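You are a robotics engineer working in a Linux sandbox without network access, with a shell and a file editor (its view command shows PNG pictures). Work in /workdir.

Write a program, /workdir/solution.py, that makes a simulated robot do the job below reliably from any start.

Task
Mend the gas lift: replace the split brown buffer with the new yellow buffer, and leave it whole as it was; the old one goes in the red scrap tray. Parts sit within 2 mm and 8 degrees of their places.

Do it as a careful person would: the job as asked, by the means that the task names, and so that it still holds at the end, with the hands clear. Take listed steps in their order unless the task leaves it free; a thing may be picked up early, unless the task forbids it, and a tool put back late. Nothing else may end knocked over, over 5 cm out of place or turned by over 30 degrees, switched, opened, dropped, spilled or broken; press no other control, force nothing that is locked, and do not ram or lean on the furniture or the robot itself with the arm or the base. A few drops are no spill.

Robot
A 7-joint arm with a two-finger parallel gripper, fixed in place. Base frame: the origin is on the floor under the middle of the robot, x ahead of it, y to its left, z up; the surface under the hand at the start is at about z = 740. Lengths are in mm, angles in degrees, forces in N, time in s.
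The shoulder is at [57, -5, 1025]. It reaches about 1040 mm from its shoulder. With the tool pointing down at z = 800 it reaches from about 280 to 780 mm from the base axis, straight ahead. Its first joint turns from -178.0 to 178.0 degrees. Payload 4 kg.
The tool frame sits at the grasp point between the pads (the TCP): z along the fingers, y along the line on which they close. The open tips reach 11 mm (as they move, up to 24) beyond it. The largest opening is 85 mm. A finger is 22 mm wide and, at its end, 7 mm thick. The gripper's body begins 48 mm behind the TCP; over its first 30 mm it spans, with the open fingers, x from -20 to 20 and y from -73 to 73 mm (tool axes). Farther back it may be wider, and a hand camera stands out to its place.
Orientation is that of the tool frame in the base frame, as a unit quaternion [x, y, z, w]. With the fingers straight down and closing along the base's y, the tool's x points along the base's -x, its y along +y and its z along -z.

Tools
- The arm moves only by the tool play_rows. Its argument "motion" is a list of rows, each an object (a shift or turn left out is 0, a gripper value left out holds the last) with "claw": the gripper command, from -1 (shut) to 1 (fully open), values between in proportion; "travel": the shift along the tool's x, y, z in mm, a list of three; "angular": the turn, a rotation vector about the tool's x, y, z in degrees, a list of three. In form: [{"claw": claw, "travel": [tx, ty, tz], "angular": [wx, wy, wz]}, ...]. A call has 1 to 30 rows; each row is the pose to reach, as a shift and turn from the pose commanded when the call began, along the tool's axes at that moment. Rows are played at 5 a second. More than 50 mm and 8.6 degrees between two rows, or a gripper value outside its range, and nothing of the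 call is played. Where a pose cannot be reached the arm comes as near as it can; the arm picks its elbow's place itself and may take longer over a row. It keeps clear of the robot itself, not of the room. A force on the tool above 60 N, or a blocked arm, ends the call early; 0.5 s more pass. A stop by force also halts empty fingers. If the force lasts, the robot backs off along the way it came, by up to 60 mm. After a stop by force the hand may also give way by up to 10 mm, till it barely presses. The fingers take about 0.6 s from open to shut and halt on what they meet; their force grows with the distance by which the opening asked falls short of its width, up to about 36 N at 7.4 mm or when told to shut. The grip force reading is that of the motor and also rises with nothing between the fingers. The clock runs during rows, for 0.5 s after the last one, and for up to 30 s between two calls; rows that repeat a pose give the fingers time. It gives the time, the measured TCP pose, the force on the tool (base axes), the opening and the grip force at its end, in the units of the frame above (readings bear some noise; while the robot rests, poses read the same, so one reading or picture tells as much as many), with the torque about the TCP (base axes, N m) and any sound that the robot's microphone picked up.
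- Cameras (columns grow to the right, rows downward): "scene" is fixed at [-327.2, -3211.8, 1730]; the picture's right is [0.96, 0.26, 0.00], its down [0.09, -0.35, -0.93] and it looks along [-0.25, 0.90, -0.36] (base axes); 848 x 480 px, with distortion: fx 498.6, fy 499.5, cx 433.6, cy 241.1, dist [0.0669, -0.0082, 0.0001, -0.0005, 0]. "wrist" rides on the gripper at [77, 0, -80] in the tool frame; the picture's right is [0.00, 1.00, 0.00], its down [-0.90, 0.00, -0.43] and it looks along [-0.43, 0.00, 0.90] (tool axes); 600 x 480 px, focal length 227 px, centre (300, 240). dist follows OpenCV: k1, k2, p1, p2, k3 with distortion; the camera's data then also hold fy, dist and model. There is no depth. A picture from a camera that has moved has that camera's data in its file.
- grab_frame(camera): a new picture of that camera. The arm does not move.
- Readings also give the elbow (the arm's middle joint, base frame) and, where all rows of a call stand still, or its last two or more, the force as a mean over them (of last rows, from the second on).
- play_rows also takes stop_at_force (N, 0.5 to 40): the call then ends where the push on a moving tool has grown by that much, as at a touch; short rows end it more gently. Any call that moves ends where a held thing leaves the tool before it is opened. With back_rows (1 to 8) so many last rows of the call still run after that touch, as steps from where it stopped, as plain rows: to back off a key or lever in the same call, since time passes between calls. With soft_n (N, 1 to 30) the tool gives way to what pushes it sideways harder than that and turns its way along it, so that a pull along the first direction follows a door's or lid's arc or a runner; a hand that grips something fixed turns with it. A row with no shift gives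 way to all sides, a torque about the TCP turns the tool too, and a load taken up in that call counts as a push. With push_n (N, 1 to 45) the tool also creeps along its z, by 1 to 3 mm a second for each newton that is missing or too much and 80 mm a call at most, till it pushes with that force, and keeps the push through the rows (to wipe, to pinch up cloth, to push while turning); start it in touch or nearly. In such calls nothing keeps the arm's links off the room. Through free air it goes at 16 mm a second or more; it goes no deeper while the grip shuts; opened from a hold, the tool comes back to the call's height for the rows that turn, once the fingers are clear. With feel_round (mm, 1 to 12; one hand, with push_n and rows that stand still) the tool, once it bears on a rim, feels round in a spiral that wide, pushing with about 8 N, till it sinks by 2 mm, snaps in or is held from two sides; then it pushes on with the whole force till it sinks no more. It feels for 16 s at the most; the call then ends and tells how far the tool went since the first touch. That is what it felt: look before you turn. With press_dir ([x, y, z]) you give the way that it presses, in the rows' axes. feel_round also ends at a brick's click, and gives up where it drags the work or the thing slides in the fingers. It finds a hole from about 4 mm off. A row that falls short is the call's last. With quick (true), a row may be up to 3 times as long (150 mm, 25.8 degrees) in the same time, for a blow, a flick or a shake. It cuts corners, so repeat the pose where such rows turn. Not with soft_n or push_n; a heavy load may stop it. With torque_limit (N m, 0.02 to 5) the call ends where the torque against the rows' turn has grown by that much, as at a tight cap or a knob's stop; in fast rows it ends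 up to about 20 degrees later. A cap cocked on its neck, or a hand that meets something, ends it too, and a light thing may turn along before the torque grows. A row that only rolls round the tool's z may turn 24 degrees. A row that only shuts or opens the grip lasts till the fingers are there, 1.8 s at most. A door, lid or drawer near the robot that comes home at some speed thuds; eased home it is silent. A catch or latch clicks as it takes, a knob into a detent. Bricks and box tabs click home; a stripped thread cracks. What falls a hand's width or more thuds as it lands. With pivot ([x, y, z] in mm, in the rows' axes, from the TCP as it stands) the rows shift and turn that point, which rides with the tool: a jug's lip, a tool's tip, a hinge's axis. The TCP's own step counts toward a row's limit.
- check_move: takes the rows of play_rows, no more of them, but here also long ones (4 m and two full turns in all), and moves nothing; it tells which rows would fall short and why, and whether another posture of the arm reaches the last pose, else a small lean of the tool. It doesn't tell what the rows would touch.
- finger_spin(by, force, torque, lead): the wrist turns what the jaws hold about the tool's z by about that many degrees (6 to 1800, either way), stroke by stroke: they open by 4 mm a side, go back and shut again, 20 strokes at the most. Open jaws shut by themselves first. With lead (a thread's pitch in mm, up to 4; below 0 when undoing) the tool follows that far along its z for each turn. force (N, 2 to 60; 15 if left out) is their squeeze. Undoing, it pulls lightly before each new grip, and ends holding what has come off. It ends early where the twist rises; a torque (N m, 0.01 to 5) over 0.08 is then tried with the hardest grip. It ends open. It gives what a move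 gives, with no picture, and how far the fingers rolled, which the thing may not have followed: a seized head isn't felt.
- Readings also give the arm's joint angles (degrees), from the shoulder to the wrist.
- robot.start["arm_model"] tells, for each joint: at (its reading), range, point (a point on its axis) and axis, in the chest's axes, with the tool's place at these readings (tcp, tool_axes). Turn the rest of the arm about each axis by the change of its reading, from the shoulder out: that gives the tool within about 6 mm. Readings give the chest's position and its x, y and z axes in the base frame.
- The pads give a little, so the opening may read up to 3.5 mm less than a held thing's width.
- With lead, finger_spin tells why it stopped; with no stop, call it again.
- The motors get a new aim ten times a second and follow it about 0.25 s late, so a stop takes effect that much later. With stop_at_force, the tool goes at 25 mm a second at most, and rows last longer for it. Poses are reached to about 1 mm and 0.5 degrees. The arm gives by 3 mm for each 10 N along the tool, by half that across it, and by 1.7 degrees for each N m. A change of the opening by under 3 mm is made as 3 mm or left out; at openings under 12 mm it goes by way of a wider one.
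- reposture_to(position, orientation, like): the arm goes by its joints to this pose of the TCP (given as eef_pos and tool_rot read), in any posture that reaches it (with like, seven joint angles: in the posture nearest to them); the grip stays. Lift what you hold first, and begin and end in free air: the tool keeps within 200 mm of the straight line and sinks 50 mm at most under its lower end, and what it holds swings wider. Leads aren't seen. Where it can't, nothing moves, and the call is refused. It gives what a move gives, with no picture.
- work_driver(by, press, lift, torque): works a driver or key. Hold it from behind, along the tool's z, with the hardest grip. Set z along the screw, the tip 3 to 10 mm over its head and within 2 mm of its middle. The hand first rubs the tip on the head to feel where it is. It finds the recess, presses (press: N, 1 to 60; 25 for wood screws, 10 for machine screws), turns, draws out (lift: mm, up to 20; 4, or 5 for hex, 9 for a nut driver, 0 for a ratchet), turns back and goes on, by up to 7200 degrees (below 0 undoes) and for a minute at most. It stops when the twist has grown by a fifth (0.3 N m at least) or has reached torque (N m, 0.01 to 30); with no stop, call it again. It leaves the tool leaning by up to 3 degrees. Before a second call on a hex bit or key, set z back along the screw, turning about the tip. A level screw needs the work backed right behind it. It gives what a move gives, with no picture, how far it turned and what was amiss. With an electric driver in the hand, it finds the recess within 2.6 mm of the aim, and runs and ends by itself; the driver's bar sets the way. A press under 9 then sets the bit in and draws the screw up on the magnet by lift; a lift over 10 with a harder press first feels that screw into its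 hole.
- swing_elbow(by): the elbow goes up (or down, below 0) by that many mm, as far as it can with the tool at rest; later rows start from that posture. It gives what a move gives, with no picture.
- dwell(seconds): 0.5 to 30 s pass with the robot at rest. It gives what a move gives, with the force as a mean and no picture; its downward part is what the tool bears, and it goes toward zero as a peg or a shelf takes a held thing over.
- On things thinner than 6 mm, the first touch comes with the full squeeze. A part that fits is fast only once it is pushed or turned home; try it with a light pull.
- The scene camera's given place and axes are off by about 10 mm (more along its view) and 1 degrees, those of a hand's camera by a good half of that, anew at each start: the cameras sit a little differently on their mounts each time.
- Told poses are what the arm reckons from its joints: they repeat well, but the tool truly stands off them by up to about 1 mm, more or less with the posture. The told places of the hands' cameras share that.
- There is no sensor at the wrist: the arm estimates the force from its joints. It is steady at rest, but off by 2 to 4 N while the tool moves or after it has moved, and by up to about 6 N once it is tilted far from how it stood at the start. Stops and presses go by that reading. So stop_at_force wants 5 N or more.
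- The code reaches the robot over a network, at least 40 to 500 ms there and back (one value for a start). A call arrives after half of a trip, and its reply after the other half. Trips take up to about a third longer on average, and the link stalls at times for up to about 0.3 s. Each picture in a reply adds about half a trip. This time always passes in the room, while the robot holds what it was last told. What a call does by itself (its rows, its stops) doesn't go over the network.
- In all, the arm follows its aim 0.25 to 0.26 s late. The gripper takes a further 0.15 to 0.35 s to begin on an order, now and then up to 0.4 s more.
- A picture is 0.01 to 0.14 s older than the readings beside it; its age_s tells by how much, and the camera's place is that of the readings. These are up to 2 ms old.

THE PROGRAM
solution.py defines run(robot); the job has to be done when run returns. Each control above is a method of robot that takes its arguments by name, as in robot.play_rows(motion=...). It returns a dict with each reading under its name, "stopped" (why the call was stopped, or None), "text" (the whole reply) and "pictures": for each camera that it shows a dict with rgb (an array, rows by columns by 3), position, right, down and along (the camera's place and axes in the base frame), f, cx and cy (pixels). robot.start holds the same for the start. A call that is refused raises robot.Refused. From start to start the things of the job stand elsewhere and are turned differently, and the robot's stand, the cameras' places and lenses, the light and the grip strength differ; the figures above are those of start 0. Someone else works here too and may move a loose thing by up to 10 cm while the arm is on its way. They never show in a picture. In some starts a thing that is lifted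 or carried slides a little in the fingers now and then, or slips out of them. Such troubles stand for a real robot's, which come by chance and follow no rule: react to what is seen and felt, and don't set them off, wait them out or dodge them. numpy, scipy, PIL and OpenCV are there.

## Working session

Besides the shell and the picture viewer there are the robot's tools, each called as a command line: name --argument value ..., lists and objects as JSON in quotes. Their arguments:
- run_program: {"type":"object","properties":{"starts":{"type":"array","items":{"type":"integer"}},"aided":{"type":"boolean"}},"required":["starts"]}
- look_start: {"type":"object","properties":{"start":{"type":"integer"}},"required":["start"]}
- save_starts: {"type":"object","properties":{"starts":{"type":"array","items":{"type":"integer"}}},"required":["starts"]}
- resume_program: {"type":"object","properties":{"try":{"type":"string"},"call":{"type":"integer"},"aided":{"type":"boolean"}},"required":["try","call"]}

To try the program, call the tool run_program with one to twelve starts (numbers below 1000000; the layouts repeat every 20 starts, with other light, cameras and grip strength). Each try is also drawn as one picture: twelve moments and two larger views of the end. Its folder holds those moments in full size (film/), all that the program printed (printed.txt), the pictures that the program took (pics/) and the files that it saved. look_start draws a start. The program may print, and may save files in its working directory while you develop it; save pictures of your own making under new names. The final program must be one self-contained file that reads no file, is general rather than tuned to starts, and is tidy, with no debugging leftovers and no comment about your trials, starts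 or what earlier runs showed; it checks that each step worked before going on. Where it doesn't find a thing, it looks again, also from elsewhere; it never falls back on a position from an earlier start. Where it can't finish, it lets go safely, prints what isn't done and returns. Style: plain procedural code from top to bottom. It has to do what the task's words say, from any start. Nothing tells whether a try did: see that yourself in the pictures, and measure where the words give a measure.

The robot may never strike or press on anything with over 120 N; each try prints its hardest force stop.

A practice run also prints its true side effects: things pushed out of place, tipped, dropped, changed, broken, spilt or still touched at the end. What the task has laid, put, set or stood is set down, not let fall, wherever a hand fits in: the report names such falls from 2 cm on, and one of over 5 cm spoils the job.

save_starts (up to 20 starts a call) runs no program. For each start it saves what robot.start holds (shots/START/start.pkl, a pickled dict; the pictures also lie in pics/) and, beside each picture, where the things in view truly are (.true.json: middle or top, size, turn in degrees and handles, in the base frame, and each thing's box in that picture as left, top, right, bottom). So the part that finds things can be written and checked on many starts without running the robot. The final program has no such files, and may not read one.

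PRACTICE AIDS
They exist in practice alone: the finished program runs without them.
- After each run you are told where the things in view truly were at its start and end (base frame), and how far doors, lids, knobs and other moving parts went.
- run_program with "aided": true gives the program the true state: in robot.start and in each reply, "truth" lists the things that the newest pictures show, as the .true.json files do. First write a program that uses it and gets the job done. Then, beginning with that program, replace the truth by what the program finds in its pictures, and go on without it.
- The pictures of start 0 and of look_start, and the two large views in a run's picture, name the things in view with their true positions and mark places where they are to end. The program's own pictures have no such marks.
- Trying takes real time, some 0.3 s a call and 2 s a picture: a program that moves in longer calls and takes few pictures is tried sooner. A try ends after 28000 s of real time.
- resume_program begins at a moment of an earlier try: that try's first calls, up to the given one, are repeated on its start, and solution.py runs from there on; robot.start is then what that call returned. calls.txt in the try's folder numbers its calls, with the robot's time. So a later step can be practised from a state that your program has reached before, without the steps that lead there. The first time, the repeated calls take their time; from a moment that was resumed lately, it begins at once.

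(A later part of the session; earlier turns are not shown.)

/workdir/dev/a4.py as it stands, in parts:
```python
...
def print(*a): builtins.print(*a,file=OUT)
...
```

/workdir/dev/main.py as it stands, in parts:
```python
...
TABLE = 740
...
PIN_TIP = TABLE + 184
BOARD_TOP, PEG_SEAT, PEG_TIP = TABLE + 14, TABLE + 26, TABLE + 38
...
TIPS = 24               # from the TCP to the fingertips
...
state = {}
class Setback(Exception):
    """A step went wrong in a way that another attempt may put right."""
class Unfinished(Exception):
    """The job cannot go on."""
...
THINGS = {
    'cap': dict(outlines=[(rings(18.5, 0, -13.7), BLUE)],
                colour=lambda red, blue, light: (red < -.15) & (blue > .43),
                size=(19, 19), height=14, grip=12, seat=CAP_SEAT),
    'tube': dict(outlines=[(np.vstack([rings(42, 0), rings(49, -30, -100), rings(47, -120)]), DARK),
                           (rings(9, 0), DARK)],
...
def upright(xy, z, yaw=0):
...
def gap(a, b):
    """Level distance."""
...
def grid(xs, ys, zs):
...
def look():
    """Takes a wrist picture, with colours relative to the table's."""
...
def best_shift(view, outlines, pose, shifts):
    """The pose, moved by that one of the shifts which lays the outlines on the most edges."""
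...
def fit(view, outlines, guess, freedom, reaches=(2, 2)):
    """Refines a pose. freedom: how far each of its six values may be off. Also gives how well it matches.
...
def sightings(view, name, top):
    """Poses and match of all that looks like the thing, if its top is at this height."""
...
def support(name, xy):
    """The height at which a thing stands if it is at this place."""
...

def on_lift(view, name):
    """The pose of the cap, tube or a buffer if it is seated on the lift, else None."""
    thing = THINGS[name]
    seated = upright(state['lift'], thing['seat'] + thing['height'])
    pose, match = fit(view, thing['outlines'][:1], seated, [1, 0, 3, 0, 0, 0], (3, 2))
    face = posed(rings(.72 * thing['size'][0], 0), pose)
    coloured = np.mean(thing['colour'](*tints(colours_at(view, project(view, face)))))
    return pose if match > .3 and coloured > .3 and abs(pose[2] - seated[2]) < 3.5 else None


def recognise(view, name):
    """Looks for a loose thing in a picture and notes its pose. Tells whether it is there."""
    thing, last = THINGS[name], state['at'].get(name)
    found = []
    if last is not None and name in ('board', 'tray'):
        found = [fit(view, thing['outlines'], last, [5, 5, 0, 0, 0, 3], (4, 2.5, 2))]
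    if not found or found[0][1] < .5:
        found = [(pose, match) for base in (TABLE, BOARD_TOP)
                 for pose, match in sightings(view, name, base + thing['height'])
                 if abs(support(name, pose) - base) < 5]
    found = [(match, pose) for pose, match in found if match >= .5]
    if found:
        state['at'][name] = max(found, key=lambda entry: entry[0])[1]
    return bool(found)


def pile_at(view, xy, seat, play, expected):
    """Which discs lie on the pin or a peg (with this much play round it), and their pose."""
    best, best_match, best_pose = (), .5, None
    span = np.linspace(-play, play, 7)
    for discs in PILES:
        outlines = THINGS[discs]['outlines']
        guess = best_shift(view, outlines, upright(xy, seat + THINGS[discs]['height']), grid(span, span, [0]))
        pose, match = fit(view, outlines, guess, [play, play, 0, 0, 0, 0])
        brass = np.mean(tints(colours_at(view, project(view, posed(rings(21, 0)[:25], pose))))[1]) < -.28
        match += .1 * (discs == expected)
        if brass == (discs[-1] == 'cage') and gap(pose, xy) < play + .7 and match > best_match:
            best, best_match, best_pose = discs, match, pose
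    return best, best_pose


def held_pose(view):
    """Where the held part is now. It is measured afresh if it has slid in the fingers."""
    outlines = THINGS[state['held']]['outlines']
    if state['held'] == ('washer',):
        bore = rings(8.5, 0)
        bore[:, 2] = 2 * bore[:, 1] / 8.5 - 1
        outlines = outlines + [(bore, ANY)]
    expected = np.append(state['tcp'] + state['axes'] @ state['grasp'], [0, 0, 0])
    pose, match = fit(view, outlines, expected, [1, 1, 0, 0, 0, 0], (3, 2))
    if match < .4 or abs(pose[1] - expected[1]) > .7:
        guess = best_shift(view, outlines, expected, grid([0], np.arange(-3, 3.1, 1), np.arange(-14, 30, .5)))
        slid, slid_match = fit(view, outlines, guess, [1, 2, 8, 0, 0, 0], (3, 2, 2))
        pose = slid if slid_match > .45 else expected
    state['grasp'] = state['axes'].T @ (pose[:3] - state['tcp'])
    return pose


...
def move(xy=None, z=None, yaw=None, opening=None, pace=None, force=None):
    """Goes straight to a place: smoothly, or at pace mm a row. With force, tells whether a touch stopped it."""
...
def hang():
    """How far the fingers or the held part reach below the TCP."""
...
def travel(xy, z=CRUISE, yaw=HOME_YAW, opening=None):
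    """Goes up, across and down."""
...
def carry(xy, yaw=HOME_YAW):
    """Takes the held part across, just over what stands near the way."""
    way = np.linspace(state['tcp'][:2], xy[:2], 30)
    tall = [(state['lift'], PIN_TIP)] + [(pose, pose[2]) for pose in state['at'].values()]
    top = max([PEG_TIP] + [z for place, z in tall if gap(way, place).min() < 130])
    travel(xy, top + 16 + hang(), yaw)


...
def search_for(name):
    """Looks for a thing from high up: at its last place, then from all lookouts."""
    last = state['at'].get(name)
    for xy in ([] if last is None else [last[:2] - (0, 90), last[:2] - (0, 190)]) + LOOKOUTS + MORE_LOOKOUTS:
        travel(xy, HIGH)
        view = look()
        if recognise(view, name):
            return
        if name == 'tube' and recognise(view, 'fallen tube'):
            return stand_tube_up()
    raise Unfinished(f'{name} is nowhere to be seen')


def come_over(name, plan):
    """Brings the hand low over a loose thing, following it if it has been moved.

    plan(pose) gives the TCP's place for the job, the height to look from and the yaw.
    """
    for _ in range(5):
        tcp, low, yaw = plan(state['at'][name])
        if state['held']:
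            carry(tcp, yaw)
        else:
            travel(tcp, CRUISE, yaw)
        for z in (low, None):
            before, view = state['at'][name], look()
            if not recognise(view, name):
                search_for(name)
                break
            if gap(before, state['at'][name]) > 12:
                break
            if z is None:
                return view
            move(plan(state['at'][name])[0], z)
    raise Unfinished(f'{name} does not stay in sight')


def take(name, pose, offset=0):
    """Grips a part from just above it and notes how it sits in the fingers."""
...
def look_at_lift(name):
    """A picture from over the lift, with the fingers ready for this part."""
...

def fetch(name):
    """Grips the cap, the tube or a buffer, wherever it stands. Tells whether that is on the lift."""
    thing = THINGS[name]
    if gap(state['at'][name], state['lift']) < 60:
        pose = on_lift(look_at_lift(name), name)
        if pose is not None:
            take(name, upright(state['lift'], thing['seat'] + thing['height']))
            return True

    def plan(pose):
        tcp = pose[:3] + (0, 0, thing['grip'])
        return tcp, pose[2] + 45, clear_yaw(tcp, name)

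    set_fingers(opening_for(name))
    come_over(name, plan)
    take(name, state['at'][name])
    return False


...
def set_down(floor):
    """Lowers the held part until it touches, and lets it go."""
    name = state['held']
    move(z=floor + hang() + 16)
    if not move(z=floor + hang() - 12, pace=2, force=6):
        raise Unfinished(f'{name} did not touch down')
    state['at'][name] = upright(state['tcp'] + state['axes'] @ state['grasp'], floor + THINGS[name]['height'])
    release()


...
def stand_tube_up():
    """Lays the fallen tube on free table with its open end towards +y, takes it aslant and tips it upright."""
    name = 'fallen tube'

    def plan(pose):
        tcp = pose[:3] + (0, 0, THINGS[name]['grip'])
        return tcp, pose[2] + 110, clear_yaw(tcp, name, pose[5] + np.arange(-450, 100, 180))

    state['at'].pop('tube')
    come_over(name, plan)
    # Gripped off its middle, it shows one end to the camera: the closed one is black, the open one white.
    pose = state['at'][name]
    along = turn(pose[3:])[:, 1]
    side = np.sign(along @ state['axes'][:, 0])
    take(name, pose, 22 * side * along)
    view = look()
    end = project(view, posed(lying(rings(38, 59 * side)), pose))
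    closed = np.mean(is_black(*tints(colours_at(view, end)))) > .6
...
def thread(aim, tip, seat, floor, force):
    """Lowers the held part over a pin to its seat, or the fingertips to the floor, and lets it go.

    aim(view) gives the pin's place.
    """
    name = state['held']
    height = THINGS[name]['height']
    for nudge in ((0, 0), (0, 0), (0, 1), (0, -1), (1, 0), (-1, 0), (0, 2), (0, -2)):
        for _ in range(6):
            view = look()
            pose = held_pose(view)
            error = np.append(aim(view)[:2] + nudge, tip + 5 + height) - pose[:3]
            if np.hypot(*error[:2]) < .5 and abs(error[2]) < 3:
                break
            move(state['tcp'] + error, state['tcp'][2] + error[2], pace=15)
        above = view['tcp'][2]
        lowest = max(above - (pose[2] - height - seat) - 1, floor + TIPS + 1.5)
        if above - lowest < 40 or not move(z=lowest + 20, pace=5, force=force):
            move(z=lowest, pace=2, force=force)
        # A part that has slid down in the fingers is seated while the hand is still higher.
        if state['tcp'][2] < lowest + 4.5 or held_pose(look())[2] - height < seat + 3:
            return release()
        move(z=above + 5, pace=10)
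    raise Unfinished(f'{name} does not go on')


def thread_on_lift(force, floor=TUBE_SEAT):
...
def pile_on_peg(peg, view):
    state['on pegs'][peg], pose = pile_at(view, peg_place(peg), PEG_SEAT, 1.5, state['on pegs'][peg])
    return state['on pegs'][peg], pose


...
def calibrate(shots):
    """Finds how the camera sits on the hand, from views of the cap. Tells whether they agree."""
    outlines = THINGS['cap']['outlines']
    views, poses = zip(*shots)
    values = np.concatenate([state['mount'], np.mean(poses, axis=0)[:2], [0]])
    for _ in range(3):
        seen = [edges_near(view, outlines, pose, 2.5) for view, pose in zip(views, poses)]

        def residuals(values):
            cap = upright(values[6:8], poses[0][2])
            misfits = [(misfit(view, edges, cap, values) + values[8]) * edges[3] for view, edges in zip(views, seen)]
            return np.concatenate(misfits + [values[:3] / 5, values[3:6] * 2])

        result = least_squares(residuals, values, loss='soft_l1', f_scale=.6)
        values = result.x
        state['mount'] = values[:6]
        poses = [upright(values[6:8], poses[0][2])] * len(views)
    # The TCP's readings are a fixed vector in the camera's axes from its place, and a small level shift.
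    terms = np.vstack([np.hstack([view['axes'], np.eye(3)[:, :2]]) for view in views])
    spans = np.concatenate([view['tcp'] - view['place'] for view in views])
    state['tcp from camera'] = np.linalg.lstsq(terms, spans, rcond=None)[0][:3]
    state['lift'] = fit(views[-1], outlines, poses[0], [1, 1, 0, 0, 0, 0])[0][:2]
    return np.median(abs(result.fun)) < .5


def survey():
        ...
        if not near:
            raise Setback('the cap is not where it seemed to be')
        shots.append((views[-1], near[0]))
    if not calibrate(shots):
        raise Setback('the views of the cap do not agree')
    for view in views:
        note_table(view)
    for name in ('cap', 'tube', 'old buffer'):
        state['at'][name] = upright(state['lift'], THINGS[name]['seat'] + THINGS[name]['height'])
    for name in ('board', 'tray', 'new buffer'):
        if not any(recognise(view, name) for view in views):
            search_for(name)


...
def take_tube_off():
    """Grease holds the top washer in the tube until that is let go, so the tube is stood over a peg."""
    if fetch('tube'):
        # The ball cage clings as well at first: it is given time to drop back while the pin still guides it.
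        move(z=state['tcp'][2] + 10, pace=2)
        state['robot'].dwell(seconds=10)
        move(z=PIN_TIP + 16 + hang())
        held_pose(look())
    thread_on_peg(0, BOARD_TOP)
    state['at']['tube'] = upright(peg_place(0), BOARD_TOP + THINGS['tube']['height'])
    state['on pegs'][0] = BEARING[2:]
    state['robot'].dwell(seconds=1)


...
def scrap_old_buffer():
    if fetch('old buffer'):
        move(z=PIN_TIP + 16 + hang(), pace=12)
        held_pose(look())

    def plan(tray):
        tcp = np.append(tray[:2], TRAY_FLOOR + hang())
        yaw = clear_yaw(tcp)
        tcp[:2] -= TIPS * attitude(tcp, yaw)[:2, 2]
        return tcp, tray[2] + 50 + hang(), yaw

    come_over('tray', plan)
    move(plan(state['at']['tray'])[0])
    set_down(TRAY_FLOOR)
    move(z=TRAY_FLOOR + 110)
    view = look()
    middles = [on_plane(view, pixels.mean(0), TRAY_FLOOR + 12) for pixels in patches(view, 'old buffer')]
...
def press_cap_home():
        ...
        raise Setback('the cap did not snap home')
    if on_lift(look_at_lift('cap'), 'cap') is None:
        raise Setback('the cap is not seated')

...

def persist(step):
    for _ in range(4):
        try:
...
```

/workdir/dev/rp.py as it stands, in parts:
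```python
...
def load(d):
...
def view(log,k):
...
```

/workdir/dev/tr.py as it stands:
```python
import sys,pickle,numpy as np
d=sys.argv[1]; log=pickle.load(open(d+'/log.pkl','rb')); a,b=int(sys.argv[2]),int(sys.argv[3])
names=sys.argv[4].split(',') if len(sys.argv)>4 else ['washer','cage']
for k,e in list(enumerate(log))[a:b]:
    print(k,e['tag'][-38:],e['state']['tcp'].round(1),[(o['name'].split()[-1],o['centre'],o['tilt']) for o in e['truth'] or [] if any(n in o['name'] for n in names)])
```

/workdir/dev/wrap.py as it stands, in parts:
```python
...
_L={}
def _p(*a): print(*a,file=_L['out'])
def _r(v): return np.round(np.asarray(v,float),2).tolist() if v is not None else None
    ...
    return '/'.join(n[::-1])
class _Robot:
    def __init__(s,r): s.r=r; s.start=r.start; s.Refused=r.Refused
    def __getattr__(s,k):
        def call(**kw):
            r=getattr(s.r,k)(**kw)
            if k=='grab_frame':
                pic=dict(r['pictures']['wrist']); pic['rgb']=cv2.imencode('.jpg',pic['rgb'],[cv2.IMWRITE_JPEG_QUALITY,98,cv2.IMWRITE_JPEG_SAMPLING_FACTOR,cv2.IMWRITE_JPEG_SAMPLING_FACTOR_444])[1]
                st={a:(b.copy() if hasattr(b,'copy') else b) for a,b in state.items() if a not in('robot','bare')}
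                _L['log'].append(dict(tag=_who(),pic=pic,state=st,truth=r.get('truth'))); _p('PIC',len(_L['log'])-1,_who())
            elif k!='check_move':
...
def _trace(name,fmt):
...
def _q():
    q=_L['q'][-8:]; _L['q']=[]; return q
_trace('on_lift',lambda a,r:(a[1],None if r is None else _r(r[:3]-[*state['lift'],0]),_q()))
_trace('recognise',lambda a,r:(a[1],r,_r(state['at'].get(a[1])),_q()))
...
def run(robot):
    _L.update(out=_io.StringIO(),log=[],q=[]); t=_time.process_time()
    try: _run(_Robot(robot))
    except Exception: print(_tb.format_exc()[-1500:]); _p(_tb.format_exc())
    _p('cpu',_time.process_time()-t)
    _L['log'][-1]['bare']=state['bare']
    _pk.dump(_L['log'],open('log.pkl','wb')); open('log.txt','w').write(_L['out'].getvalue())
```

```bash
cd /workdir/dev && python - <<'E'
s=open('main.py').read()
def rep(a,b,n=1):
    global s
    assert s.count(a)==n,(a,s.count(a))
    s=s.replace(a,b)
rep('''    best, best_match, best_pose = (), .5, None
    span''','''    found = [(0, (), None)]
    span''')
rep('''        match += .1 * (discs == expected)
        if brass == (discs[-1] == 'cage') and gap(pose, xy) < play + .7 and match > best_match:
            best, best_match, best_pose = discs, match, pose
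    return best, best_pose
''','''        if match > .45 and brass == (discs[-1] == 'cage') and gap(pose, xy) < play + 1:
            found.append((match + .2 * (discs == expected), discs, pose))
    return max(found, key=lambda entry: entry[0])[1:]
''')
rep("PEG_SEAT, 1.5, state","PEG_SEAT, 2, state")
rep('''def persist(step):
    for _ in range(4):''','''def persist(step):
    for _ in range(6):''')
open('main.py','w').write(s)
E
cat > t12.py <<'E'
from rp import *
import glob,collections
for d in sorted(glob.glob('../runs/020_*')):
    log=load(d); L=open(d+'/log.txt').read().split('\n'); k=-1; out=collections.defaultdict(list)
    for l in L:
        if l.startswith('PIC'): k=int(l.split()[1])
        if "> recognise ('board'" in l and 'survey' not in log[k]['tag'] and 'board' in log[k]['state']['at']:
            v=view(log,k); b,bm=M.fit(v,M.THINGS['board']['outlines'],state['at']['board'],[5,5,0,0,0,3],(4,2.5,2))
            out[str(state['held'])[:6]].append(round(bm,2))
    print(d[-7:],{a:(float(min(b)),float(np.median(b).round(2))) for a,b in out.items()})
E
python t12.py
```

```text
_start1 {'tube': (0.48, 0.49), "('wash": (0.47, 0.64), 'None': (0.86, 0.93)}
start40 {'tube': (0.48, 0.5), "('wash": (0.48, 0.62), 'None': (0.85, 0.92)}
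start42 {'tube': (0.51, 0.53), "('wash": (0.43, 0.48), 'None': (0.89, 0.96)}
start45 {'tube': (0.52, 0.52), "('wash": (0.38, 0.51), 'None': (0.9, 0.96)}
start46 {'tube': (0.53, 0.54), "('wash": (0.48, 0.52), 'None': (0.86, 0.99)}
start47 {'tube': (0.48, 0.51), "('wash": (0.44, 0.68), 'None': (0.84, 0.94)}
start49 {'tube': (0.53, 0.55), "('wash": (0.47, 0.51), 'None': (0.84, 0.95)}
start51 {'tube': (0.5, 0.52), "('wash": (0.58, 0.67), 'None': (0.93, 0.98)}
start52 {'tube': (0.54, 0.54), "('wash": (0.54, 0.66), 'None': (0.93, 0.99)}
start53 {'tube': (0.51, 0.52), "('wash": (0.46, 0.48), 'None': (0.91, 0.96)}
start54 {'tube': (0.52, 0.53), "('wash": (0.48, 0.68), 'None': (0.92, 0.98)}
_start8 {'tube': (0.49, 0.5), "('wash": (0.46, 0.68), 'None': (0.9, 0.96)}
```

```bash
cd /workdir/dev && python - <<'E'
s=open('main.py').read()
def rep(a,b,n=1):
    global s
    assert s.count(a)==n,(a,s.count(a))
    s=s.replace(a,b)
rep('''    found = []
    if last is not None and name in ('board', 'tray'):
        found = [fit(view, thing['outlines'], last, [5, 5, 0, 0, 0, 3], (4, 2.5, 2))]
    if not found or found[0][1] < .5:
        found = [(pose, match) for base in (TABLE, BOARD_TOP)
                 for pose, match in sightings(view, name, base + thing['height'])
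                 if abs(support(name, pose) - base) < 5]
    found = [(match, pose) for pose, match in found if match >= .5]
    if found:
        state['at'][name] = max(found, key=lambda entry: entry[0])[1]
    return bool(found)
''','''    if last is not None and name in ('board', 'tray'):      # the hand may hide half of these
        pose, match = fit(view, thing['outlines'], last, [5, 5, 0, 0, 0, 3], (4, 2.5, 2))
        if match > .33:
            state['at'][name] = pose
            return True
    found = [(match, pose) for base in (TABLE, BOARD_TOP)
             for pose, match in sightings(view, name, base + thing['height'])
             if match > .45 and abs(support(name, pose) - base) < 5]
    if found:
        state['at'][name] = max(found, key=lambda entry: entry[0])[1]
    return bool(found)
''')
open('main.py','w').write(s)
E
cd .. && cat dev/main.py dev/wrap.py > solution.py && python -c "import solution"
```

```text
(no output)
```

run_program --starts '[47,49,40,46,16,17,18,19]' --aided true

```text
start 47: the program ran to its end; ended at 120 s after 75 calls; force stops 2, the hardest at 64 N; side effects: gl pegs was pushed out of place; gl tube is still touched; picture: runs/022_start47/film.png
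truly, at the start (base frame, mm): yellow buffer middle [405.0, 73.0, 751.0], turned -37.0 degrees; outer tube middle [556.0, 150.0, 852.0], turned -90.0 degrees; retaining cap middle [556.0, 150.0, 920.0], turned -90.0 degrees; scrap top [604.0, -99.0, 744.0], turned -160.0 degrees
truly, at the end (base frame, mm): yellow buffer middle [405.0, 73.0, 751.0], turned -37.0 degrees; outer tube middle [380.0, 389.0, 837.0], turned -105.0 degrees; scrap top [604.0, -99.0, 744.0], turned -160.0 degrees; parking board middle [369.0, 392.0, 759.0], turned -91.0 degrees; leaflet middle [798.0, 403.0, 873.0], turned -76.0 degrees
!! Unfinished the arm was stopped: stopped in row 2: the force on the tool passed its limit at 64 N (the readings are from after the stop); the commanded pose is now the measured one
!! Unfinished the arm was stopped: stopped in row 2: the force on the tool passed its limit at 61 N (the readings are from after the stop); the commanded pose is now the measured one
Could not get clear: the arm was stopped: stopped in row 2: the force on the tool passed its limit at 61 N (the readings are from after the stop); the commanded pose is now the measured one.
Stopped because the arm was stopped: stopped in row 2: the force on the tool passed its limit at 64 N (the readings are from after the stop); the commanded pose is now the measured one. Not done: park tube, take bearing off, scrap old buffer, fit new buffer, put bearing back, put tube back, put cap back, press cap home.

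start 49: the program ran to its end; ended at 348 s after 285 calls; force stops 0; side effects: none; picture: runs/022_start49/film.png
truly, at the start (base frame, mm): yellow buffer middle [700.0, 29.0, 751.0], turned -25.0 degrees; outer tube middle [606.0, 150.0, 852.0], turned -90.0 degrees; retaining cap middle [606.0, 150.0, 920.0], turned -90.0 degrees; scrap top [454.0, 41.0, 744.0], turned -33.0 degrees; red scrap tray middle [454.0, 41.0, 757.0], turned -33.0 degrees
truly, at the end (base frame, mm): outer tube middle [606.0, 151.0, 852.0], turned -90.0 degrees; retaining cap middle [606.0, 150.0, 920.0], turned -90.0 degrees; split brown buffer middle [454.0, 41.0, 755.0], turned -45.0 degrees; scrap top [454.0, 41.0, 744.0], turned -33.0 degrees; red scrap tray middle [454.0, 41.0, 757.0], turned -33.0 degrees; parking board middle [576.0, 370.0, 759.0], turned -90.0 degrees
!! Setback tube slipped out of the fingers
The gas lift has its new buffer and is whole again; the old buffer is in the scrap tray.

start 40: the program ran to its end; ended at 324 s after 259 calls; force stops 0; side effects: none; picture: runs/022_start40/film.png
truly, at the start (base frame, mm): yellow buffer middle [665.0, -78.0, 751.0], turned 49.0 degrees; outer tube middle [556.0, 50.0, 852.0], turned -90.0 degrees; retaining cap middle [556.0, 50.0, 920.0], turned -90.0 degrees; scrap top [647.0, -199.0, 744.0], turned 33.0 degrees
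truly, at the end (base frame, mm): outer tube middle [556.0, 50.0, 852.0], turned -90.0 degrees; retaining cap middle [556.0, 50.0, 920.0], turned -90.0 degrees; split brown buffer middle [648.0, -198.0, 755.0], turned -135.0 degrees; scrap top [647.0, -199.0, 744.0], turned 33.0 degrees; parking board middle [526.0, 270.0, 759.0], turned -90.0 degrees; red scrap tray middle [647.0, -199.0, 757.0], turned 33.0 degrees
The gas lift has its new buffer and is whole again; the old buffer is in the scrap tray.

start 46: the program ran to its end; ended at 319 s after 265 calls; force stops 0; side effects: none; picture: runs/022_start46/film.png
truly, at the start (base frame, mm): yellow buffer middle [664.0, 7.0, 751.0], turned 73.0 degrees; outer tube middle [656.0, 150.0, 852.0], turned -90.0 degrees; retaining cap middle [656.0, 150.0, 920.0], turned -90.0 degrees; scrap top [611.0, -151.0, 744.0], turned 15.0 degrees
truly, at the end (base frame, mm): outer tube middle [656.0, 151.0, 852.0], turned -90.0 degrees; retaining cap middle [656.0, 150.0, 920.0], turned -90.0 degrees; split brown buffer middle [613.0, -151.0, 755.0], turned -165.0 degrees; scrap top [611.0, -151.0, 744.0], turned 15.0 degrees; parking board middle [626.0, 370.0, 759.0], turned -90.0 degrees; leaflet middle [933.0, 398.0, 873.0], turned -83.0 degrees; red scrap tray middle [611.0, -151.0, 757.0], turned 15.0 degrees
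The gas lift has its new buffer and is whole again; the old buffer is in the scrap tray.

start 16: the program ran to its end; ended at 356 s after 252 calls; force stops 0; side effects: none; picture: runs/022_start16/film.png
truly, at the start (base frame, mm): yellow buffer middle [682.0, 17.0, 751.0], turned 65.0 degrees; outer tube middle [556.0, 150.0, 852.0], turned -90.0 degrees; retaining cap middle [556.0, 150.0, 920.0], turned -90.0 degrees; scrap top [539.0, -132.0, 744.0], turned -62.0 degrees
truly, at the end (base frame, mm): outer tube middle [556.0, 150.0, 852.0], turned -90.0 degrees; retaining cap middle [556.0, 150.0, 920.0], turned -90.0 degrees; split brown buffer middle [538.0, -132.0, 755.0], turned -60.0 degrees; scrap top [539.0, -132.0, 744.0], turned -62.0 degrees; parking board middle [526.0, 370.0, 759.0], turned -90.0 degrees; leaflet middle [773.0, 399.0, 873.0], turned -83.0 degrees; red scrap tray middle [539.0, -132.0, 757.0], turned -62.0 degrees
The gas lift has its new buffer and is whole again; the old buffer is in the scrap tray.

start 17: the program ran to its end; ended at 315 s after 261 calls; force stops 0; side effects: none; picture: runs/022_start17/film.png
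truly, at the start (base frame, mm): yellow buffer middle [697.0, -70.0, 751.0], turned 121.0 degrees; outer tube middle [606.0, 100.0, 852.0], turned -90.0 degrees; retaining cap middle [606.0, 100.0, 920.0], turned -90.0 degrees; scrap top [571.0, -84.0, 744.0], turned 66.0 degrees
truly, at the end (base frame, mm): outer tube middle [606.0, 100.0, 852.0], turned -90.0 degrees; retaining cap middle [606.0, 100.0, 920.0], turned -90.0 degrees; split brown buffer middle [572.0, -83.0, 755.0], turned -112.0 degrees; scrap top [571.0, -84.0, 744.0], turned 66.0 degrees; red scrap tray middle [571.0, -84.0, 757.0], turned 66.0 degrees; parking board middle [576.0, 320.0, 759.0], turned -90.0 degrees
The gas lift has its new buffer and is whole again; the old buffer is in the scrap tray.

start 18: the program ran to its end; ended at 374 s after 246 calls; force stops 0; side effects: none; picture: runs/022_start18/film.png
truly, at the start (base frame, mm): yellow buffer middle [560.0, -109.0, 751.0], turned 54.0 degrees; outer tube middle [656.0, 100.0, 852.0], turned -90.0 degrees; retaining cap middle [656.0, 100.0, 920.0], turned -90.0 degrees; scrap top [701.0, -93.0, 744.0], turned 59.0 degrees
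truly, at the end (base frame, mm): outer tube middle [656.0, 100.0, 852.0], turned -98.0 degrees; retaining cap middle [656.0, 100.0, 920.0], turned -90.0 degrees; split brown buffer middle [702.0, -91.0, 755.0], turned -120.0 degrees; scrap top [701.0, -93.0, 744.0], turned 59.0 degrees; red scrap tray middle [701.0, -93.0, 757.0], turned 59.0 degrees; parking board middle [626.0, 320.0, 759.0], turned -90.0 degrees; leaflet middle [873.0, 380.0, 873.0], turned -70.0 degrees
The gas lift has its new buffer and is whole again; the old buffer is in the scrap tray.

start 19: the program ran to its end; ended at 337 s after 257 calls; force stops 0; side effects: none; picture: runs/022_start19/film.png
truly, at the start (base frame, mm): yellow buffer middle [571.0, -123.0, 751.0], turned 177.0 degrees; outer tube middle [556.0, 150.0, 852.0], turned -90.0 degrees; retaining cap middle [556.0, 150.0, 920.0], turned -90.0 degrees; scrap top [726.0, 1.0, 744.0], turned -130.0 degrees
truly, at the end (base frame, mm): outer tube middle [556.0, 151.0, 852.0], turned -90.0 degrees; retaining cap middle [556.0, 150.0, 920.0], turned -90.0 degrees; split brown buffer middle [726.0, 2.0, 755.0], turned -105.0 degrees; scrap top [726.0, 1.0, 744.0], turned -130.0 degrees; parking board middle [526.0, 370.0, 759.0], turned -90.0 degrees; red scrap tray middle [726.0, 1.0, 757.0], turned -130.0 degrees; leaflet middle [733.0, 436.0, 873.0], turned -93.0 degrees
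The gas lift has its new buffer and is whole again; the old buffer is in the scrap tray.
```

```bash
cd /workdir && sed -n '/take_tube_off/,$p' runs/022_start47/log.txt | cut -c1-200 | head -70; cd dev; python tr.py ../runs/022_start47 15 40 tube,board,washer | cut -c1-240
```

```text
  take_tube_off/fetch/look_at_lift/travel/move 64.2 [379.4, 200.2, 976.0] F [-1.2, -2.4, -4.2] w 37.3 g 0.0  
  take_tube_off/fetch/look_at_lift/travel/move 66.3 [557.1, 152.4, 975.3] F [-2.4, -0.6, -1.9] w 67.3 g 0.1  
  take_tube_off/fetch/look_at_lift/move 67.1 [555.6, 153.3, 960.5] F [0.4, -1.4, -0.9] w 67.3 g 0.1  
PIC 13 take_tube_off/fetch/look_at_lift
   > on_lift ('tube', [-0.02, 0.0, 911.84], [0.48])
  take_tube_off/fetch/take/move 71.0 [556.9, 152.0, 887.2] F [2.2, -1.5, -1.1] w 67.3 g 0.0  
  take_tube_off/fetch/take/set_fingers 73.0 [557.0, 151.8, 887.5] F [2.1, -1.9, -0.6] w 48.8 g 22.7  
PIC 14 take_tube_off/fetch/take
   > take ('tube', 'grasp', [-0.36, 0.03, 24.51], 'vs', [-0.36, 0.03, 24.51], [0.37])
  take_tube_off/move 75.1 [556.6, 151.6, 896.3] F [-0.3, -0.5, -5.5] w 48.8 g 23.0  
  take_tube_off 85.7 [556.6, 151.6, 896.3] F [-0.5, -0.7, -5.4] w 48.8 g 22.5  
  take_tube_off/move 87.5 [557.1, 151.8, 1037.0] F [0.6, -0.8, -4.9] w 48.8 g 23.2  
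PIC 15 take_tube_off
   > held_pose ('tube', [556.31, 151.49, 1061.13], 'grasp', [-0.16, -1.62, 24.25], [0.71, 0.69])
  thread_on_peg/come_over_peg/come_over/carry/travel/move 90.8 [526.9, 369.9, 1036.8] F [-0.2, -2.4, -2.4] w 48.8 g 22.7  
PIC 16 take_tube_off/thread_on_peg/come_over_peg/come_over
   > recognise ('board', True, [525.81, 373.36, 754.0, 0.0, 0.0, 0.21], [0.69])
  take_tube_off/thread_on_peg/come_over_peg/come_over/move 93.5 [526.1, 372.5, 890.2] F [-1.8, 0.1, -3.5] w 48.8 g 22.4  
PIC 17 take_tube_off/thread_on_peg/come_over_peg/come_over
   > recognise ('board', True, [526.01, 372.86, 754.0, 0.0, 0.0, 0.17], [0.5])
PIC 18 take_tube_off/thread_on_peg/thread
   > held_pose ('tube', [525.39, 371.62, 914.49], 'grasp', [-0.19, -1.62, 24.25], [0.72])
   > recognise ('board', True, [526.05, 372.88, 754.0, 0.0, 0.0, 0.23], [0.51])
  take_tube_off/thread_on_peg/thread/move 94.8 [526.4, 373.7, 878.6] F [-2.0, -1.6, -2.1] w 48.8 g 23.0  
PIC 19 take_tube_off/thread_on_peg/thread
   > held_pose ('tube', [525.82, 373.21, 902.7], 'grasp', [-0.13, -1.63, 24.25], [0.72])
   > recognise ('board', True, [526.05, 373.0, 754.0, 0.0, 0.0, 0.19], [0.5])
  take_tube_off/thread_on_peg/thread/move 98.8 [526.0, 373.9, 850.1] F [0.1, 0.1, -1.7] w 48.8 g 22.8  
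  take_tube_off/thread_on_peg/thread/release/set_fingers 100.0 [526.0, 373.9, 849.1] F [0.5, -1.2, -1.3] w 67.7 g 0.1  {'heard': 'thud'}
  take_tube_off 101.7 [526.0, 373.9, 849.2] F [0.4, -1.2, -1.3] w 67.7 g 0.1  
  park_tube/fetch/set_fingers 102.5 [526.0, 373.9, 849.2] F [0.4, -1.2, -1.3] w 67.7 g 0.2  
   > clear_yaw ([526.05, 373.0, 850.0], -90)
  park_tube/fetch/come_over/travel/move 104.9 [526.6, 373.8, 973.9] F [-0.6, -0.7, -1.6] w 67.7 g 0.0  
  park_tube/fetch/come_over/travel/move 105.8 [525.5, 373.3, 974.9] F [-1.2, -1.3, -2.2] w 67.7 g 0.0  
PIC 20 park_tube/fetch/come_over
   > recognise ('tube', True, [525.71, 374.42, 874.0, 0.0, 0.0, 0.0], [0.58, 0.73])
   > clear_yaw ([525.71, 374.42, 850.0], -90)
  park_tube/fetch/come_over/move 107.2 [526.6, 373.4, 919.8] F [-0.1, -0.2, -0.6] w 67.7 g 0.0  
PIC 21 park_tube/fetch/come_over
   > recognise ('tube', True, [525.76, 374.21, 874.0, 0.0, 0.0, 0.0], [0.55, 0.77])
  park_tube/fetch/take/move 110.9 [526.2, 373.6, 850.7] F [0.0, -1.5, 2.0] w 67.7 g 0.0  
  park_tube/fetch/take/set_fingers 112.9 [526.1, 373.6, 850.7] F [0.1, -1.5, 2.0] w 48.8 g 23.1  
PIC 22 park_tube/fetch/take
   > take ('tube', 'grasp', [0.05, -1.16, 23.48], 'vs', [0.15, -0.36, 23.48], [0.69])
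   > free_spot [380.0, 380.0]
  park_tube/park/carry/travel/move 114.4 [526.3, 373.8, 893.3] F [-0.6, -1.4, 3.1] w 47.5 g 19.5  
  park_tube/park/carry/travel/move 116.1 [380.8, 379.8, 893.4] F [3.3, -1.9, 5.1] w 47.5 g 22.3  
  park_tube/park/set_down/move 117.3 [384.5, 384.8, 890.1] F [0.7, -3.5, -1.6] w 58.1 g 1.0 stopped in row 2: the force on the tool passed its limit at  
!! Unfinished the arm was stopped: stopped in row 2: the force on the tool passed its limit at 64 N (the readings are from after the stop); the commanded pose is now the measured one
   > free_spot [380.0, 380.0]
  let_go_safely/park/carry/travel/move 118.8 [380.4, 379.2, 891.7] F [1.7, -0.4, 2.3] w 47.9 g 23.1  
  let_go_safely/park/set_down/move 120.1 [379.7, 387.2, 884.4] F [1.3, -0.2, -1.2] w 47.2 g 22.8 stopped in row 2: the force on the tool passed its limit at  
!! Unfinished the arm was stopped: stopped in row 2: the force on the tool passed its limit at 61 N (the readings are from after the stop); the commanded pose is now the measured one
cpu 2.101575286
15 take_tube_off [ 557.1  151.8 1037. ] [('washer', [557.0, 150.0, 1057.0], 0), ('tube', [557.0, 150.0, 1001.0], 0), ('board', [526.0, 370.0, 759.0], 0)]
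16 /thread_on_peg/come_over_peg/come_over [ 526.9  369.9 1036.8] [('washer', [527.0, 368.0, 1057.0], 0), ('tube', [527.0, 368.0, 1001.0], 0), ('board', [526.0, 370.0, 759.0], 0)]
17 /thread_on_peg/come_over_peg/come_over [526.1 372.5 890.2] [('washer', [526.0, 370.0, 910.0], 0), ('tube', [526.0, 370.0, 854.0], 0), ('board', [526.0, 370.0, 759.0], 0)]
18 take_tube_off/thread_on_peg/thread [525.6 373.2 890.2] [('washer', [526.0, 370.0, 910.0], 0), ('tube', [526.0, 370.0, 854.0], 0), ('board', [526.0, 370.0, 759.0], 0)]
19 take_tube_off/thread_on_peg/thread [526.4 373.7 878.6] [('washer', [526.0, 371.0, 898.0], 0), ('tube', [526.0, 371.0, 843.0], 0), ('board', [526.0, 370.0, 759.0], 0)]
20 park_tube/fetch/come_over [525.5 373.3 974.9] [('washer', [556.0, 150.0, 901.0], 0), ('tube', [526.0, 372.0, 814.0], 0), ('board', [526.0, 370.0, 759.0], 0)]
21 park_tube/fetch/come_over [526.6 373.4 919.8] [('tube', [526.0, 372.0, 814.0], 0), ('board', [526.0, 370.0, 759.0], 0)]
22 park_tube/fetch/take [526.1 373.6 850.7] [('tube', [526.0, 372.0, 814.0], 0), ('board', [526.0, 370.0, 759.0], 0)]
```

```bash
cd /workdir && sed -n '/slipped/,$p' runs/022_start49/log.txt | cut -c1-170 | head -30
```

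```text
!! Setback tube slipped out of the fingers
  back_off/set_fingers 280.9 [420.5, 380.2, 998.6] F [-2.0, 0.6, -0.6] w 45.6 g 0.1  
  back_off/move 281.8 [420.5, 380.2, 998.5] F [-1.9, 0.6, -0.8] w 45.6 g 0.1  
  put_tube_back/put_on_lift/fetch/set_fingers 283.0 [420.5, 380.2, 998.5] F [-1.8, 0.5, -0.6] w 67.6 g 0.0  
   > clear_yaw ([420.4, 380.1, 836.0], -90)
  put_tube_back/put_on_lift/fetch/come_over/travel/move 283.8 [420.5, 380.2, 998.5] F [-1.7, 0.5, -0.7] w 67.6 g 0.1  
  put_tube_back/put_on_lift/fetch/come_over/travel/move 284.7 [420.2, 379.3, 975.0] F [-2.7, -0.1, 1.1] w 67.6 g 0.0  
PIC 75 put_tube_back/put_on_lift/fetch/come_over
   > recognise ('tube', True, [418.82, 378.87, 860.0, 0.0, 0.0, 0.0], [0.77, 0.2, 0.58, 0.15])
   > clear_yaw ([418.82, 378.87, 836.0], -90)
  put_tube_back/put_on_lift/fetch/come_over/move 286.2 [420.1, 380.7, 904.8] F [-2.4, -1.2, -0.9] w 67.6 g 0.0  
PIC 76 put_tube_back/put_on_lift/fetch/come_over
   > recognise ('tube', True, [419.05, 379.33, 860.0, 0.0, 0.0, 0.0], [0.8, 0.33])
  put_tube_back/put_on_lift/fetch/take/move 289.9 [420.2, 380.7, 835.8] F [-2.0, -1.0, 0.2] w 67.6 g 0.0  
  put_tube_back/put_on_lift/fetch/take/set_fingers 291.6 [420.2, 380.7, 836.1] F [-1.9, -0.8, 0.3] w 48.8 g 33.6  
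PIC 77 put_tube_back/put_on_lift/fetch/take
   > take ('tube', 'grasp', [0.11, -0.88, 23.68], 'vs', [-0.16, -0.09, 23.68], [0.72])
  put_tube_back/put_on_lift/thread_on_lift/carry/travel/move 293.9 [419.7, 380.5, 1036.7] F [-1.7, 1.2, -5.3] w 48.8 g 33.0  
  put_tube_back/put_on_lift/thread_on_lift/carry/travel/move 296.5 [605.3, 149.1, 1036.6] F [-3.0, -2.1, -3.0] w 48.8 g 32.7  
PIC 78 put_tube_back/put_on_lift/thread_on_lift/thread
   > held_pose ('tube', [604.23, 147.42, 1060.23], 'grasp', [0.12, -0.87, 23.68], [0.75])
  put_tube_back/put_on_lift/thread_on_lift/thread/move 297.6 [606.2, 151.1, 1025.6] F [-3.1, 0.0, -2.5] w 48.8 g 33.1  
PIC 79 put_tube_back/put_on_lift/thread_on_lift/thread
   > held_pose ('tube', [605.02, 149.23, 1049.32], 'grasp', [0.1, -0.87, 23.68], [0.76])
  put_tube_back/put_on_lift/thread_on_lift/thread/move 303.3 [606.6, 151.3, 906.9] F [-2.2, -0.9, -1.1] w 48.8 g 33.1  
  put_tube_back/put_on_lift/thread_on_lift/thread/move 305.9 [606.3, 150.9, 887.9] F [-1.7, -0.3, -1.8] w 48.8 g 32.8  
  put_tube_back/put_on_lift/thread_on_lift/thread/release/set_fingers 307.2 [606.4, 150.9, 888.1] F [-2.1, -0.5, 0.5] w 67.6 g 0.2  
  put_tube_back/put_on_lift/look_at_lift/travel/move 308.4 [606.7, 151.1, 974.8] F [-2.1, -0.3, 0.1] w 67.6 g 0.0  
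  put_tube_back/put_on_lift/look_at_lift/travel/move 309.2 [604.8, 149.5, 974.0] F [-1.9, 0.7, 0.6] w 67.6 g 0.0  
  put_tube_back/put_on_lift/look_at_lift/move 310.1 [604.7, 149.3, 960.5] F [-2.2, -0.4, 1.9] w 67.6 g 0.1  
```

```bash
cd /workdir/dev && python - <<'E'
s=open('main.py').read()
def rep(a,b,n=1):
    global s
    assert s.count(a)==n,(a,s.count(a))
    s=s.replace(a,b)
rep('''    """Takes the held part across, just over what stands near the way."""''',
    '''    """Takes the held part across, so high that it clears what stands near the way however far it slides."""''')
rep('''    travel(xy, top + 16 + hang(), yaw)
''','''    travel(xy, top + 8 + THINGS[state['held']]['height'] + TIPS, yaw)
''')
rep('''        guess = best_shift(view, outlines, expected, grid([0], np.arange(-3, 3.1, 1), np.arange(-14, 30, .5)))
''','''        slides = grid([0], np.arange(-3, 4), np.arange(state['tcp'][2] - TIPS - expected[2], 30, .5))
        guess = best_shift(view, outlines, expected, slides)
''')
rep('''    move(z=floor + hang() + 16)
    if not move(z=floor + hang() - 12, pace=2, force=6):
        raise Unfinished(f'{name} did not touch down')
''','''    if not move(z=floor + hang() + 12, pace=5, force=10):
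        move(z=floor + hang() - 12, pace=2, force=6)
''')
rep('''            move(state['tcp'] + error, state['tcp'][2] + error[2], pace=15)
''','''            move(state['tcp'] + error, state['tcp'][2] + error[2], pace=5, force=10)
''')
rep('''def fetch(name):
    """Grips the cap, the tube or a buffer, wherever it stands. Tells whether that is on the lift."""
    thing = THINGS[name]
    if gap(state['at'][name], state['lift']) < 60:
        pose = on_lift(look_at_lift(name), name)
        if pose is not None:
            take(name, upright(state['lift'], thing['seat'] + thing['height']))
            return True
''','''def is_seated(name):
    """Whether the cap, the tube or a buffer is on the lift. It looks if the part was last known near there."""
    return gap(state['at'][name], state['lift']) < 60 and on_lift(look_at_lift(name), name)


def fetch(name):
    """Grips the cap, the tube or a buffer, wherever it stands. Tells whether that is on the lift."""
    thing = THINGS[name]
    if is_seated(name):
        take(name, seated_pose(name))
        return True
''')
rep('''def on_lift(view, name):
    """The pose of the cap, tube or a buffer if it is seated on the lift, else None."""
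    thing = THINGS[name]
    seated = upright(state['lift'], thing['seat'] + thing['height'])
''','''def seated_pose(name):
    return upright(state['lift'], THINGS[name]['seat'] + THINGS[name]['height'])


def on_lift(view, name):
    """Whether the picture shows the cap, the tube or a buffer seated on the lift."""
    thing, seated = THINGS[name], seated_pose(name)
''')
rep('''    return pose if match > .3 and coloured > .3 and abs(pose[2] - seated[2]) < 3.5 else None
''','''    return match > .3 and coloured > .3 and abs(pose[2] - seated[2]) < 3.5
''')
rep('''        state['at'][name] = upright(state['lift'], THINGS[name]['seat'] + THINGS[name]['height'])
    for name in ('board',''','''        state['at'][name] = seated_pose(name)
    for name in ('board',''')
rep('''    fetch(name)
    thread_on_lift(force)
    state['at'][name] = upright(state['lift'], THINGS[name]['seat'] + THINGS[name]['height'])
    if on_lift(look_at_lift(name), name) is None:
        raise Setback(f'{name} is not seated')
''','''    if is_seated(name):
        return
    fetch(name)
    thread_on_lift(force)
    state['at'][name] = seated_pose(name)
    if not is_seated(name):
        raise Setback(f'{name} is not seated')
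''')
rep('''    if on_lift(look_at_lift('cap'), 'cap') is None:
''','''    if not is_seated('cap'):
''')
rep('''        move(z=state['tcp'][2] + 10, pace=2)
        state['robot'].dwell(seconds=10)
        move(z=PIN_TIP + 16 + hang())
        held_pose(look())
''','''        for _ in range(3):
            move(z=state['tcp'][2] + 10, pace=2)
            if held_pose(look())[2] > seated_pose('tube')[2] + 6:
                break
        state['robot'].dwell(seconds=10)
''')
rep('''        move(z=PIN_TIP + 16 + hang(), pace=12)
        held_pose(look())
''','''        move(z=PIN_TIP + 16 + hang(), pace=12)
''')
rep('''    state['at'].pop('tube')
''','''    state['at'].pop('tube', None)
''')
open('main.py','w').write(s)
w=open('wrap.py').read()
w=w.replace("_trace('on_lift',lambda a,r:(a[1],None if r is None else _r(r[:3]-[*state['lift'],0]),_q()))","_trace('on_lift',lambda a,r:(a[1],True if r else None,_q()))")
open('wrap.py','w').write(w)
E
grep -n "state\['at'\]\[" main.py
```

```text
318:            if base in state['at'] and covers(state['at'][base], THINGS[base]['size'], xy):
342:            state['at'][name] = pose
348:        state['at'][name] = max(found, key=lambda entry: entry[0])[1]
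404:        state['at'][name] = upright(state['tcp'], TABLE + THINGS[name]['height'])
535:        tcp, low, yaw = plan(state['at'][name])
541:            before, view = state['at'][name], look()
545:            if gap(before, state['at'][name]) > 12:
549:            move(plan(state['at'][name])[0], z)
582:    return gap(state['at'][name], state['lift']) < 60 and on_lift(look_at_lift(name), name)
598:    take(name, state['at'][name])
613:    state['at'][name] = upright(state['tcp'] + state['axes'] @ state['grasp'], floor + THINGS[name]['height'])
622:    move(z=state['at'][name][2] + 55)
638:    pose = state['at'][name]
649:    pose = state['at'][name]
694:    return posed([0, PEGS[peg], 0], state['at']['board'])
800:        state['at'][name] = seated_pose(name)
822:    state['at']['tube'] = upright(peg_place(0), BOARD_TOP + THINGS['tube']['height'])
855:    move(plan(state['at']['tray'])[0])
860:    if not any(covers(state['at']['tray'], THINGS['tray']['size'], middle, -12) for middle in middles):
869:    state['at'][name] = seated_pose(name)
```

```bash
cd /workdir/dev && python - <<'E'
s=open('main.py').read()
def rep(a,b,n=1):
    global s
    assert s.count(a)==n,(a,s.count(a))
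    s=s.replace(a,b)
rep('''    last = state['at'].get(name)
    for xy in ([] if''','''    last = state['at'].pop(name, None)
    for xy in ([] if''')
rep('''    state['at'].pop('tube', None)
''','')
rep('''    for _ in range(5):
        tcp, low, yaw = plan(state['at'][name])
''','''    if name not in state['at']:
        search_for(name)
    for _ in range(5):
        tcp, low, yaw = plan(state['at'][name])
''')
rep('''    return gap(state['at'][name], state['lift']) < 60 and on_lift(look_at_lift(name), name)
''','''    return name in state['at'] and gap(state['at'][name], state['lift']) < 60 and on_lift(look_at_lift(name), name)
''')
open('main.py','w').write(s)
w=open('wrap.py').read()
w=w.replace("""        def call(**kw):
            r=getattr""","""        def call(**kw):
            if k=='play_rows' and _L['drop'] and state['held'] and _L['drop'][0] in _who_all() and len(kw['motion'])>=5 and len(kw)==1 and np.hypot(*kw['motion'][-1]['travel'][:2])>40:
                rows=kw['motion']; n=int(len(rows)*_L['rng'].uniform(.3,.9)); op=(state['width']+12)/42.5-1; _L['drop']=None
                rows=[dict(q,claw=op) if i>=n-2 else q for i,q in enumerate(rows[:n+2])]
                rows+=[rows[-1]]*2+[dict(rows[-1],claw=-1)]*6; kw['motion']=rows[:30]; _p('TEST DROP',state['held']); print('TEST DROP',state['held'],_who_all()[:60])
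            r=getattr""")
w=w.replace("class _Robot:","""def _who_all():
    f=_sys._getframe(2); n=[]
    while f is not None:
        if f.f_globals is globals() and not f.f_code.co_name.startswith(('_','<')) and f.f_code.co_name not in('persist','run'): n.append(f.f_code.co_name)
        f=f.f_back
    return '/'.join(n[::-1])
_DROPS=[]
_LAST=None
class _Robot:""")
w=w.replace("""q=[]); t=_time.process_time()
""","""q=[]); t=_time.process_time()
    _L['rng']=np.random.default_rng(int(robot.start['pictures']['wrist']['rgb'].sum())); _L['drop']=[_DROPS[_L['rng'].integers(len(_DROPS))]] if _DROPS else None
    if _LAST:
        def _stop(): raise Unfinished('test ends')
        globals()[_LAST]=_stop
""")
open('wrap.py','w').write(w)
E
cd .. && cat dev/main.py dev/wrap.py > solution.py && echo "_DROPS=['park_tube/park/carry']; _LAST='take_bearing_off'" >> solution.py && python -c "import solution"
```

```text
(no output)
```

run_program --starts '[47,2,5,13]' --aided true

```text
start 47: the program ran to its end; ended at 380 s after 235 calls; force stops 0; side effects: none; picture: runs/023_start47/film.png
truly, at the start (base frame, mm): yellow buffer middle [405.0, 73.0, 751.0], turned -37.0 degrees; outer tube middle [556.0, 150.0, 852.0], turned -90.0 degrees; retaining cap middle [556.0, 150.0, 920.0], turned -90.0 degrees; scrap top [604.0, -99.0, 744.0], turned -160.0 degrees
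truly, at the end (base frame, mm): yellow buffer middle [405.0, 72.0, 751.0], turned -37.0 degrees; bearing washer middle [556.0, 150.0, 901.0], turned -91.0 degrees; bearing washer middle [531.0, 368.0, 767.0], turned -87.0 degrees; outer tube middle [259.0, 263.0, 765.0], turned -180.0 degrees; retaining cap middle [310.0, 94.0, 747.0], turned -97.0 degrees; split brown buffer middle [556.0, 150.0, 861.0], turned -90.0 degrees; scrap top [604.0, -99.0, 744.0], turned -160.0 degrees; parking board middle [532.0, 369.0, 759.0], turned -87.0 degrees
TEST DROP tube park_tube/park/carry/travel/move/play
!! Setback tube slipped out of the fingers
!! Setback tube slipped out of the fingers
!! Setback fallen tube slipped out of the fingers
!! Setback the fingers did not close on fallen tube
!! Setback the fingers did not close on fallen tube
!! Setback the fingers did not close on fallen tube
!! Unfinished the fingers did not close on fallen tube
Stopped because the fingers did not close on fallen tube. Not done: park tube,  stop, scrap old buffer, fit new buffer, put bearing back, put tube back, put cap back, press cap home.

start 2: the program ran to its end; ended at 215 s after 131 calls; force stops 0; side effects: none; picture: runs/023_start2/film.png
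truly, at the start (base frame, mm): yellow buffer middle [546.0, -99.0, 751.0], turned 130.0 degrees; outer tube middle [606.0, 50.0, 852.0], turned -90.0 degrees; retaining cap middle [606.0, 50.0, 920.0], turned -90.0 degrees; scrap top [697.0, -83.0, 744.0], turned -78.0 degrees
truly, at the end (base frame, mm): yellow buffer middle [546.0, -99.0, 751.0], turned 130.0 degrees; bearing washer middle [606.0, 50.0, 901.0], turned -90.0 degrees; ball cage middle [606.0, 50.0, 904.0], turned -90.0 degrees; bearing washer middle [576.0, 270.0, 767.0], turned -90.0 degrees; outer tube middle [419.0, 280.0, 800.0], turned -14.0 degrees; retaining cap middle [439.0, 41.0, 747.0], turned -90.0 degrees; parking board middle [576.0, 270.0, 759.0], turned -90.0 degrees
TEST DROP tube park_tube/park/carry/travel/move/play
!! Setback tube slipped out of the fingers
!! Unfinished test ends
Stopped because test ends. Not done:  stop, scrap old buffer, fit new buffer, put bearing back, put tube back, put cap back, press cap home.

start 5: the program ran to its end; ended at 211 s after 129 calls; force stops 0; side effects: none; picture: runs/023_start5/film.png
truly, at the start (base frame, mm): yellow buffer middle [546.0, 140.0, 751.0], turned -22.0 degrees; outer tube middle [656.0, 100.0, 852.0], turned -90.0 degrees; retaining cap middle [656.0, 100.0, 920.0], turned -90.0 degrees; scrap top [707.0, -37.0, 744.0], turned 10.0 degrees
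truly, at the end (base frame, mm): yellow buffer middle [546.0, 140.0, 751.0], turned -22.0 degrees; bearing washer middle [625.0, 320.0, 767.0], turned -92.0 degrees; outer tube middle [481.0, 322.0, 800.0], turned -45.0 degrees; retaining cap middle [501.0, 1.0, 747.0], turned -90.0 degrees; parking board middle [626.0, 320.0, 759.0], turned -90.0 degrees; leaflet middle [831.0, 369.0, 873.0], turned -106.0 degrees
TEST DROP tube park_tube/park/carry/travel/move/play
!! Setback tube slipped out of the fingers
!! Unfinished test ends
Stopped because test ends. Not done:  stop, scrap old buffer, fit new buffer, put bearing back, put tube back, put cap back, press cap home.

start 13: the program ran to its end; ended at 234 s after 132 calls; force stops 0; side effects: none; picture: runs/023_start13/film.png
truly, at the start (base frame, mm): yellow buffer middle [434.0, -72.0, 751.0], turned 158.0 degrees; outer tube middle [556.0, 0.0, 852.0], turned -90.0 degrees; retaining cap middle [556.0, 0.0, 920.0], turned -90.0 degrees; scrap top [655.0, -147.0, 744.0], turned -101.0 degrees
truly, at the end (base frame, mm): yellow buffer middle [434.0, -72.0, 751.0], turned 158.0 degrees; bearing washer middle [526.0, 219.0, 767.0], turned -90.0 degrees; outer tube middle [380.0, 221.0, 800.0], turned 8.0 degrees; retaining cap middle [380.0, 60.0, 747.0], turned -90.0 degrees; parking board middle [526.0, 220.0, 759.0], turned -90.0 degrees
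TEST DROP tube park_tube/park/carry/travel/move/play
!! Setback tube slipped out of the fingers
!! Unfinished test ends
Stopped because test ends. Not done:  stop, scrap old buffer, fit new buffer, put bearing back, put tube back, put cap back, press cap home.
```

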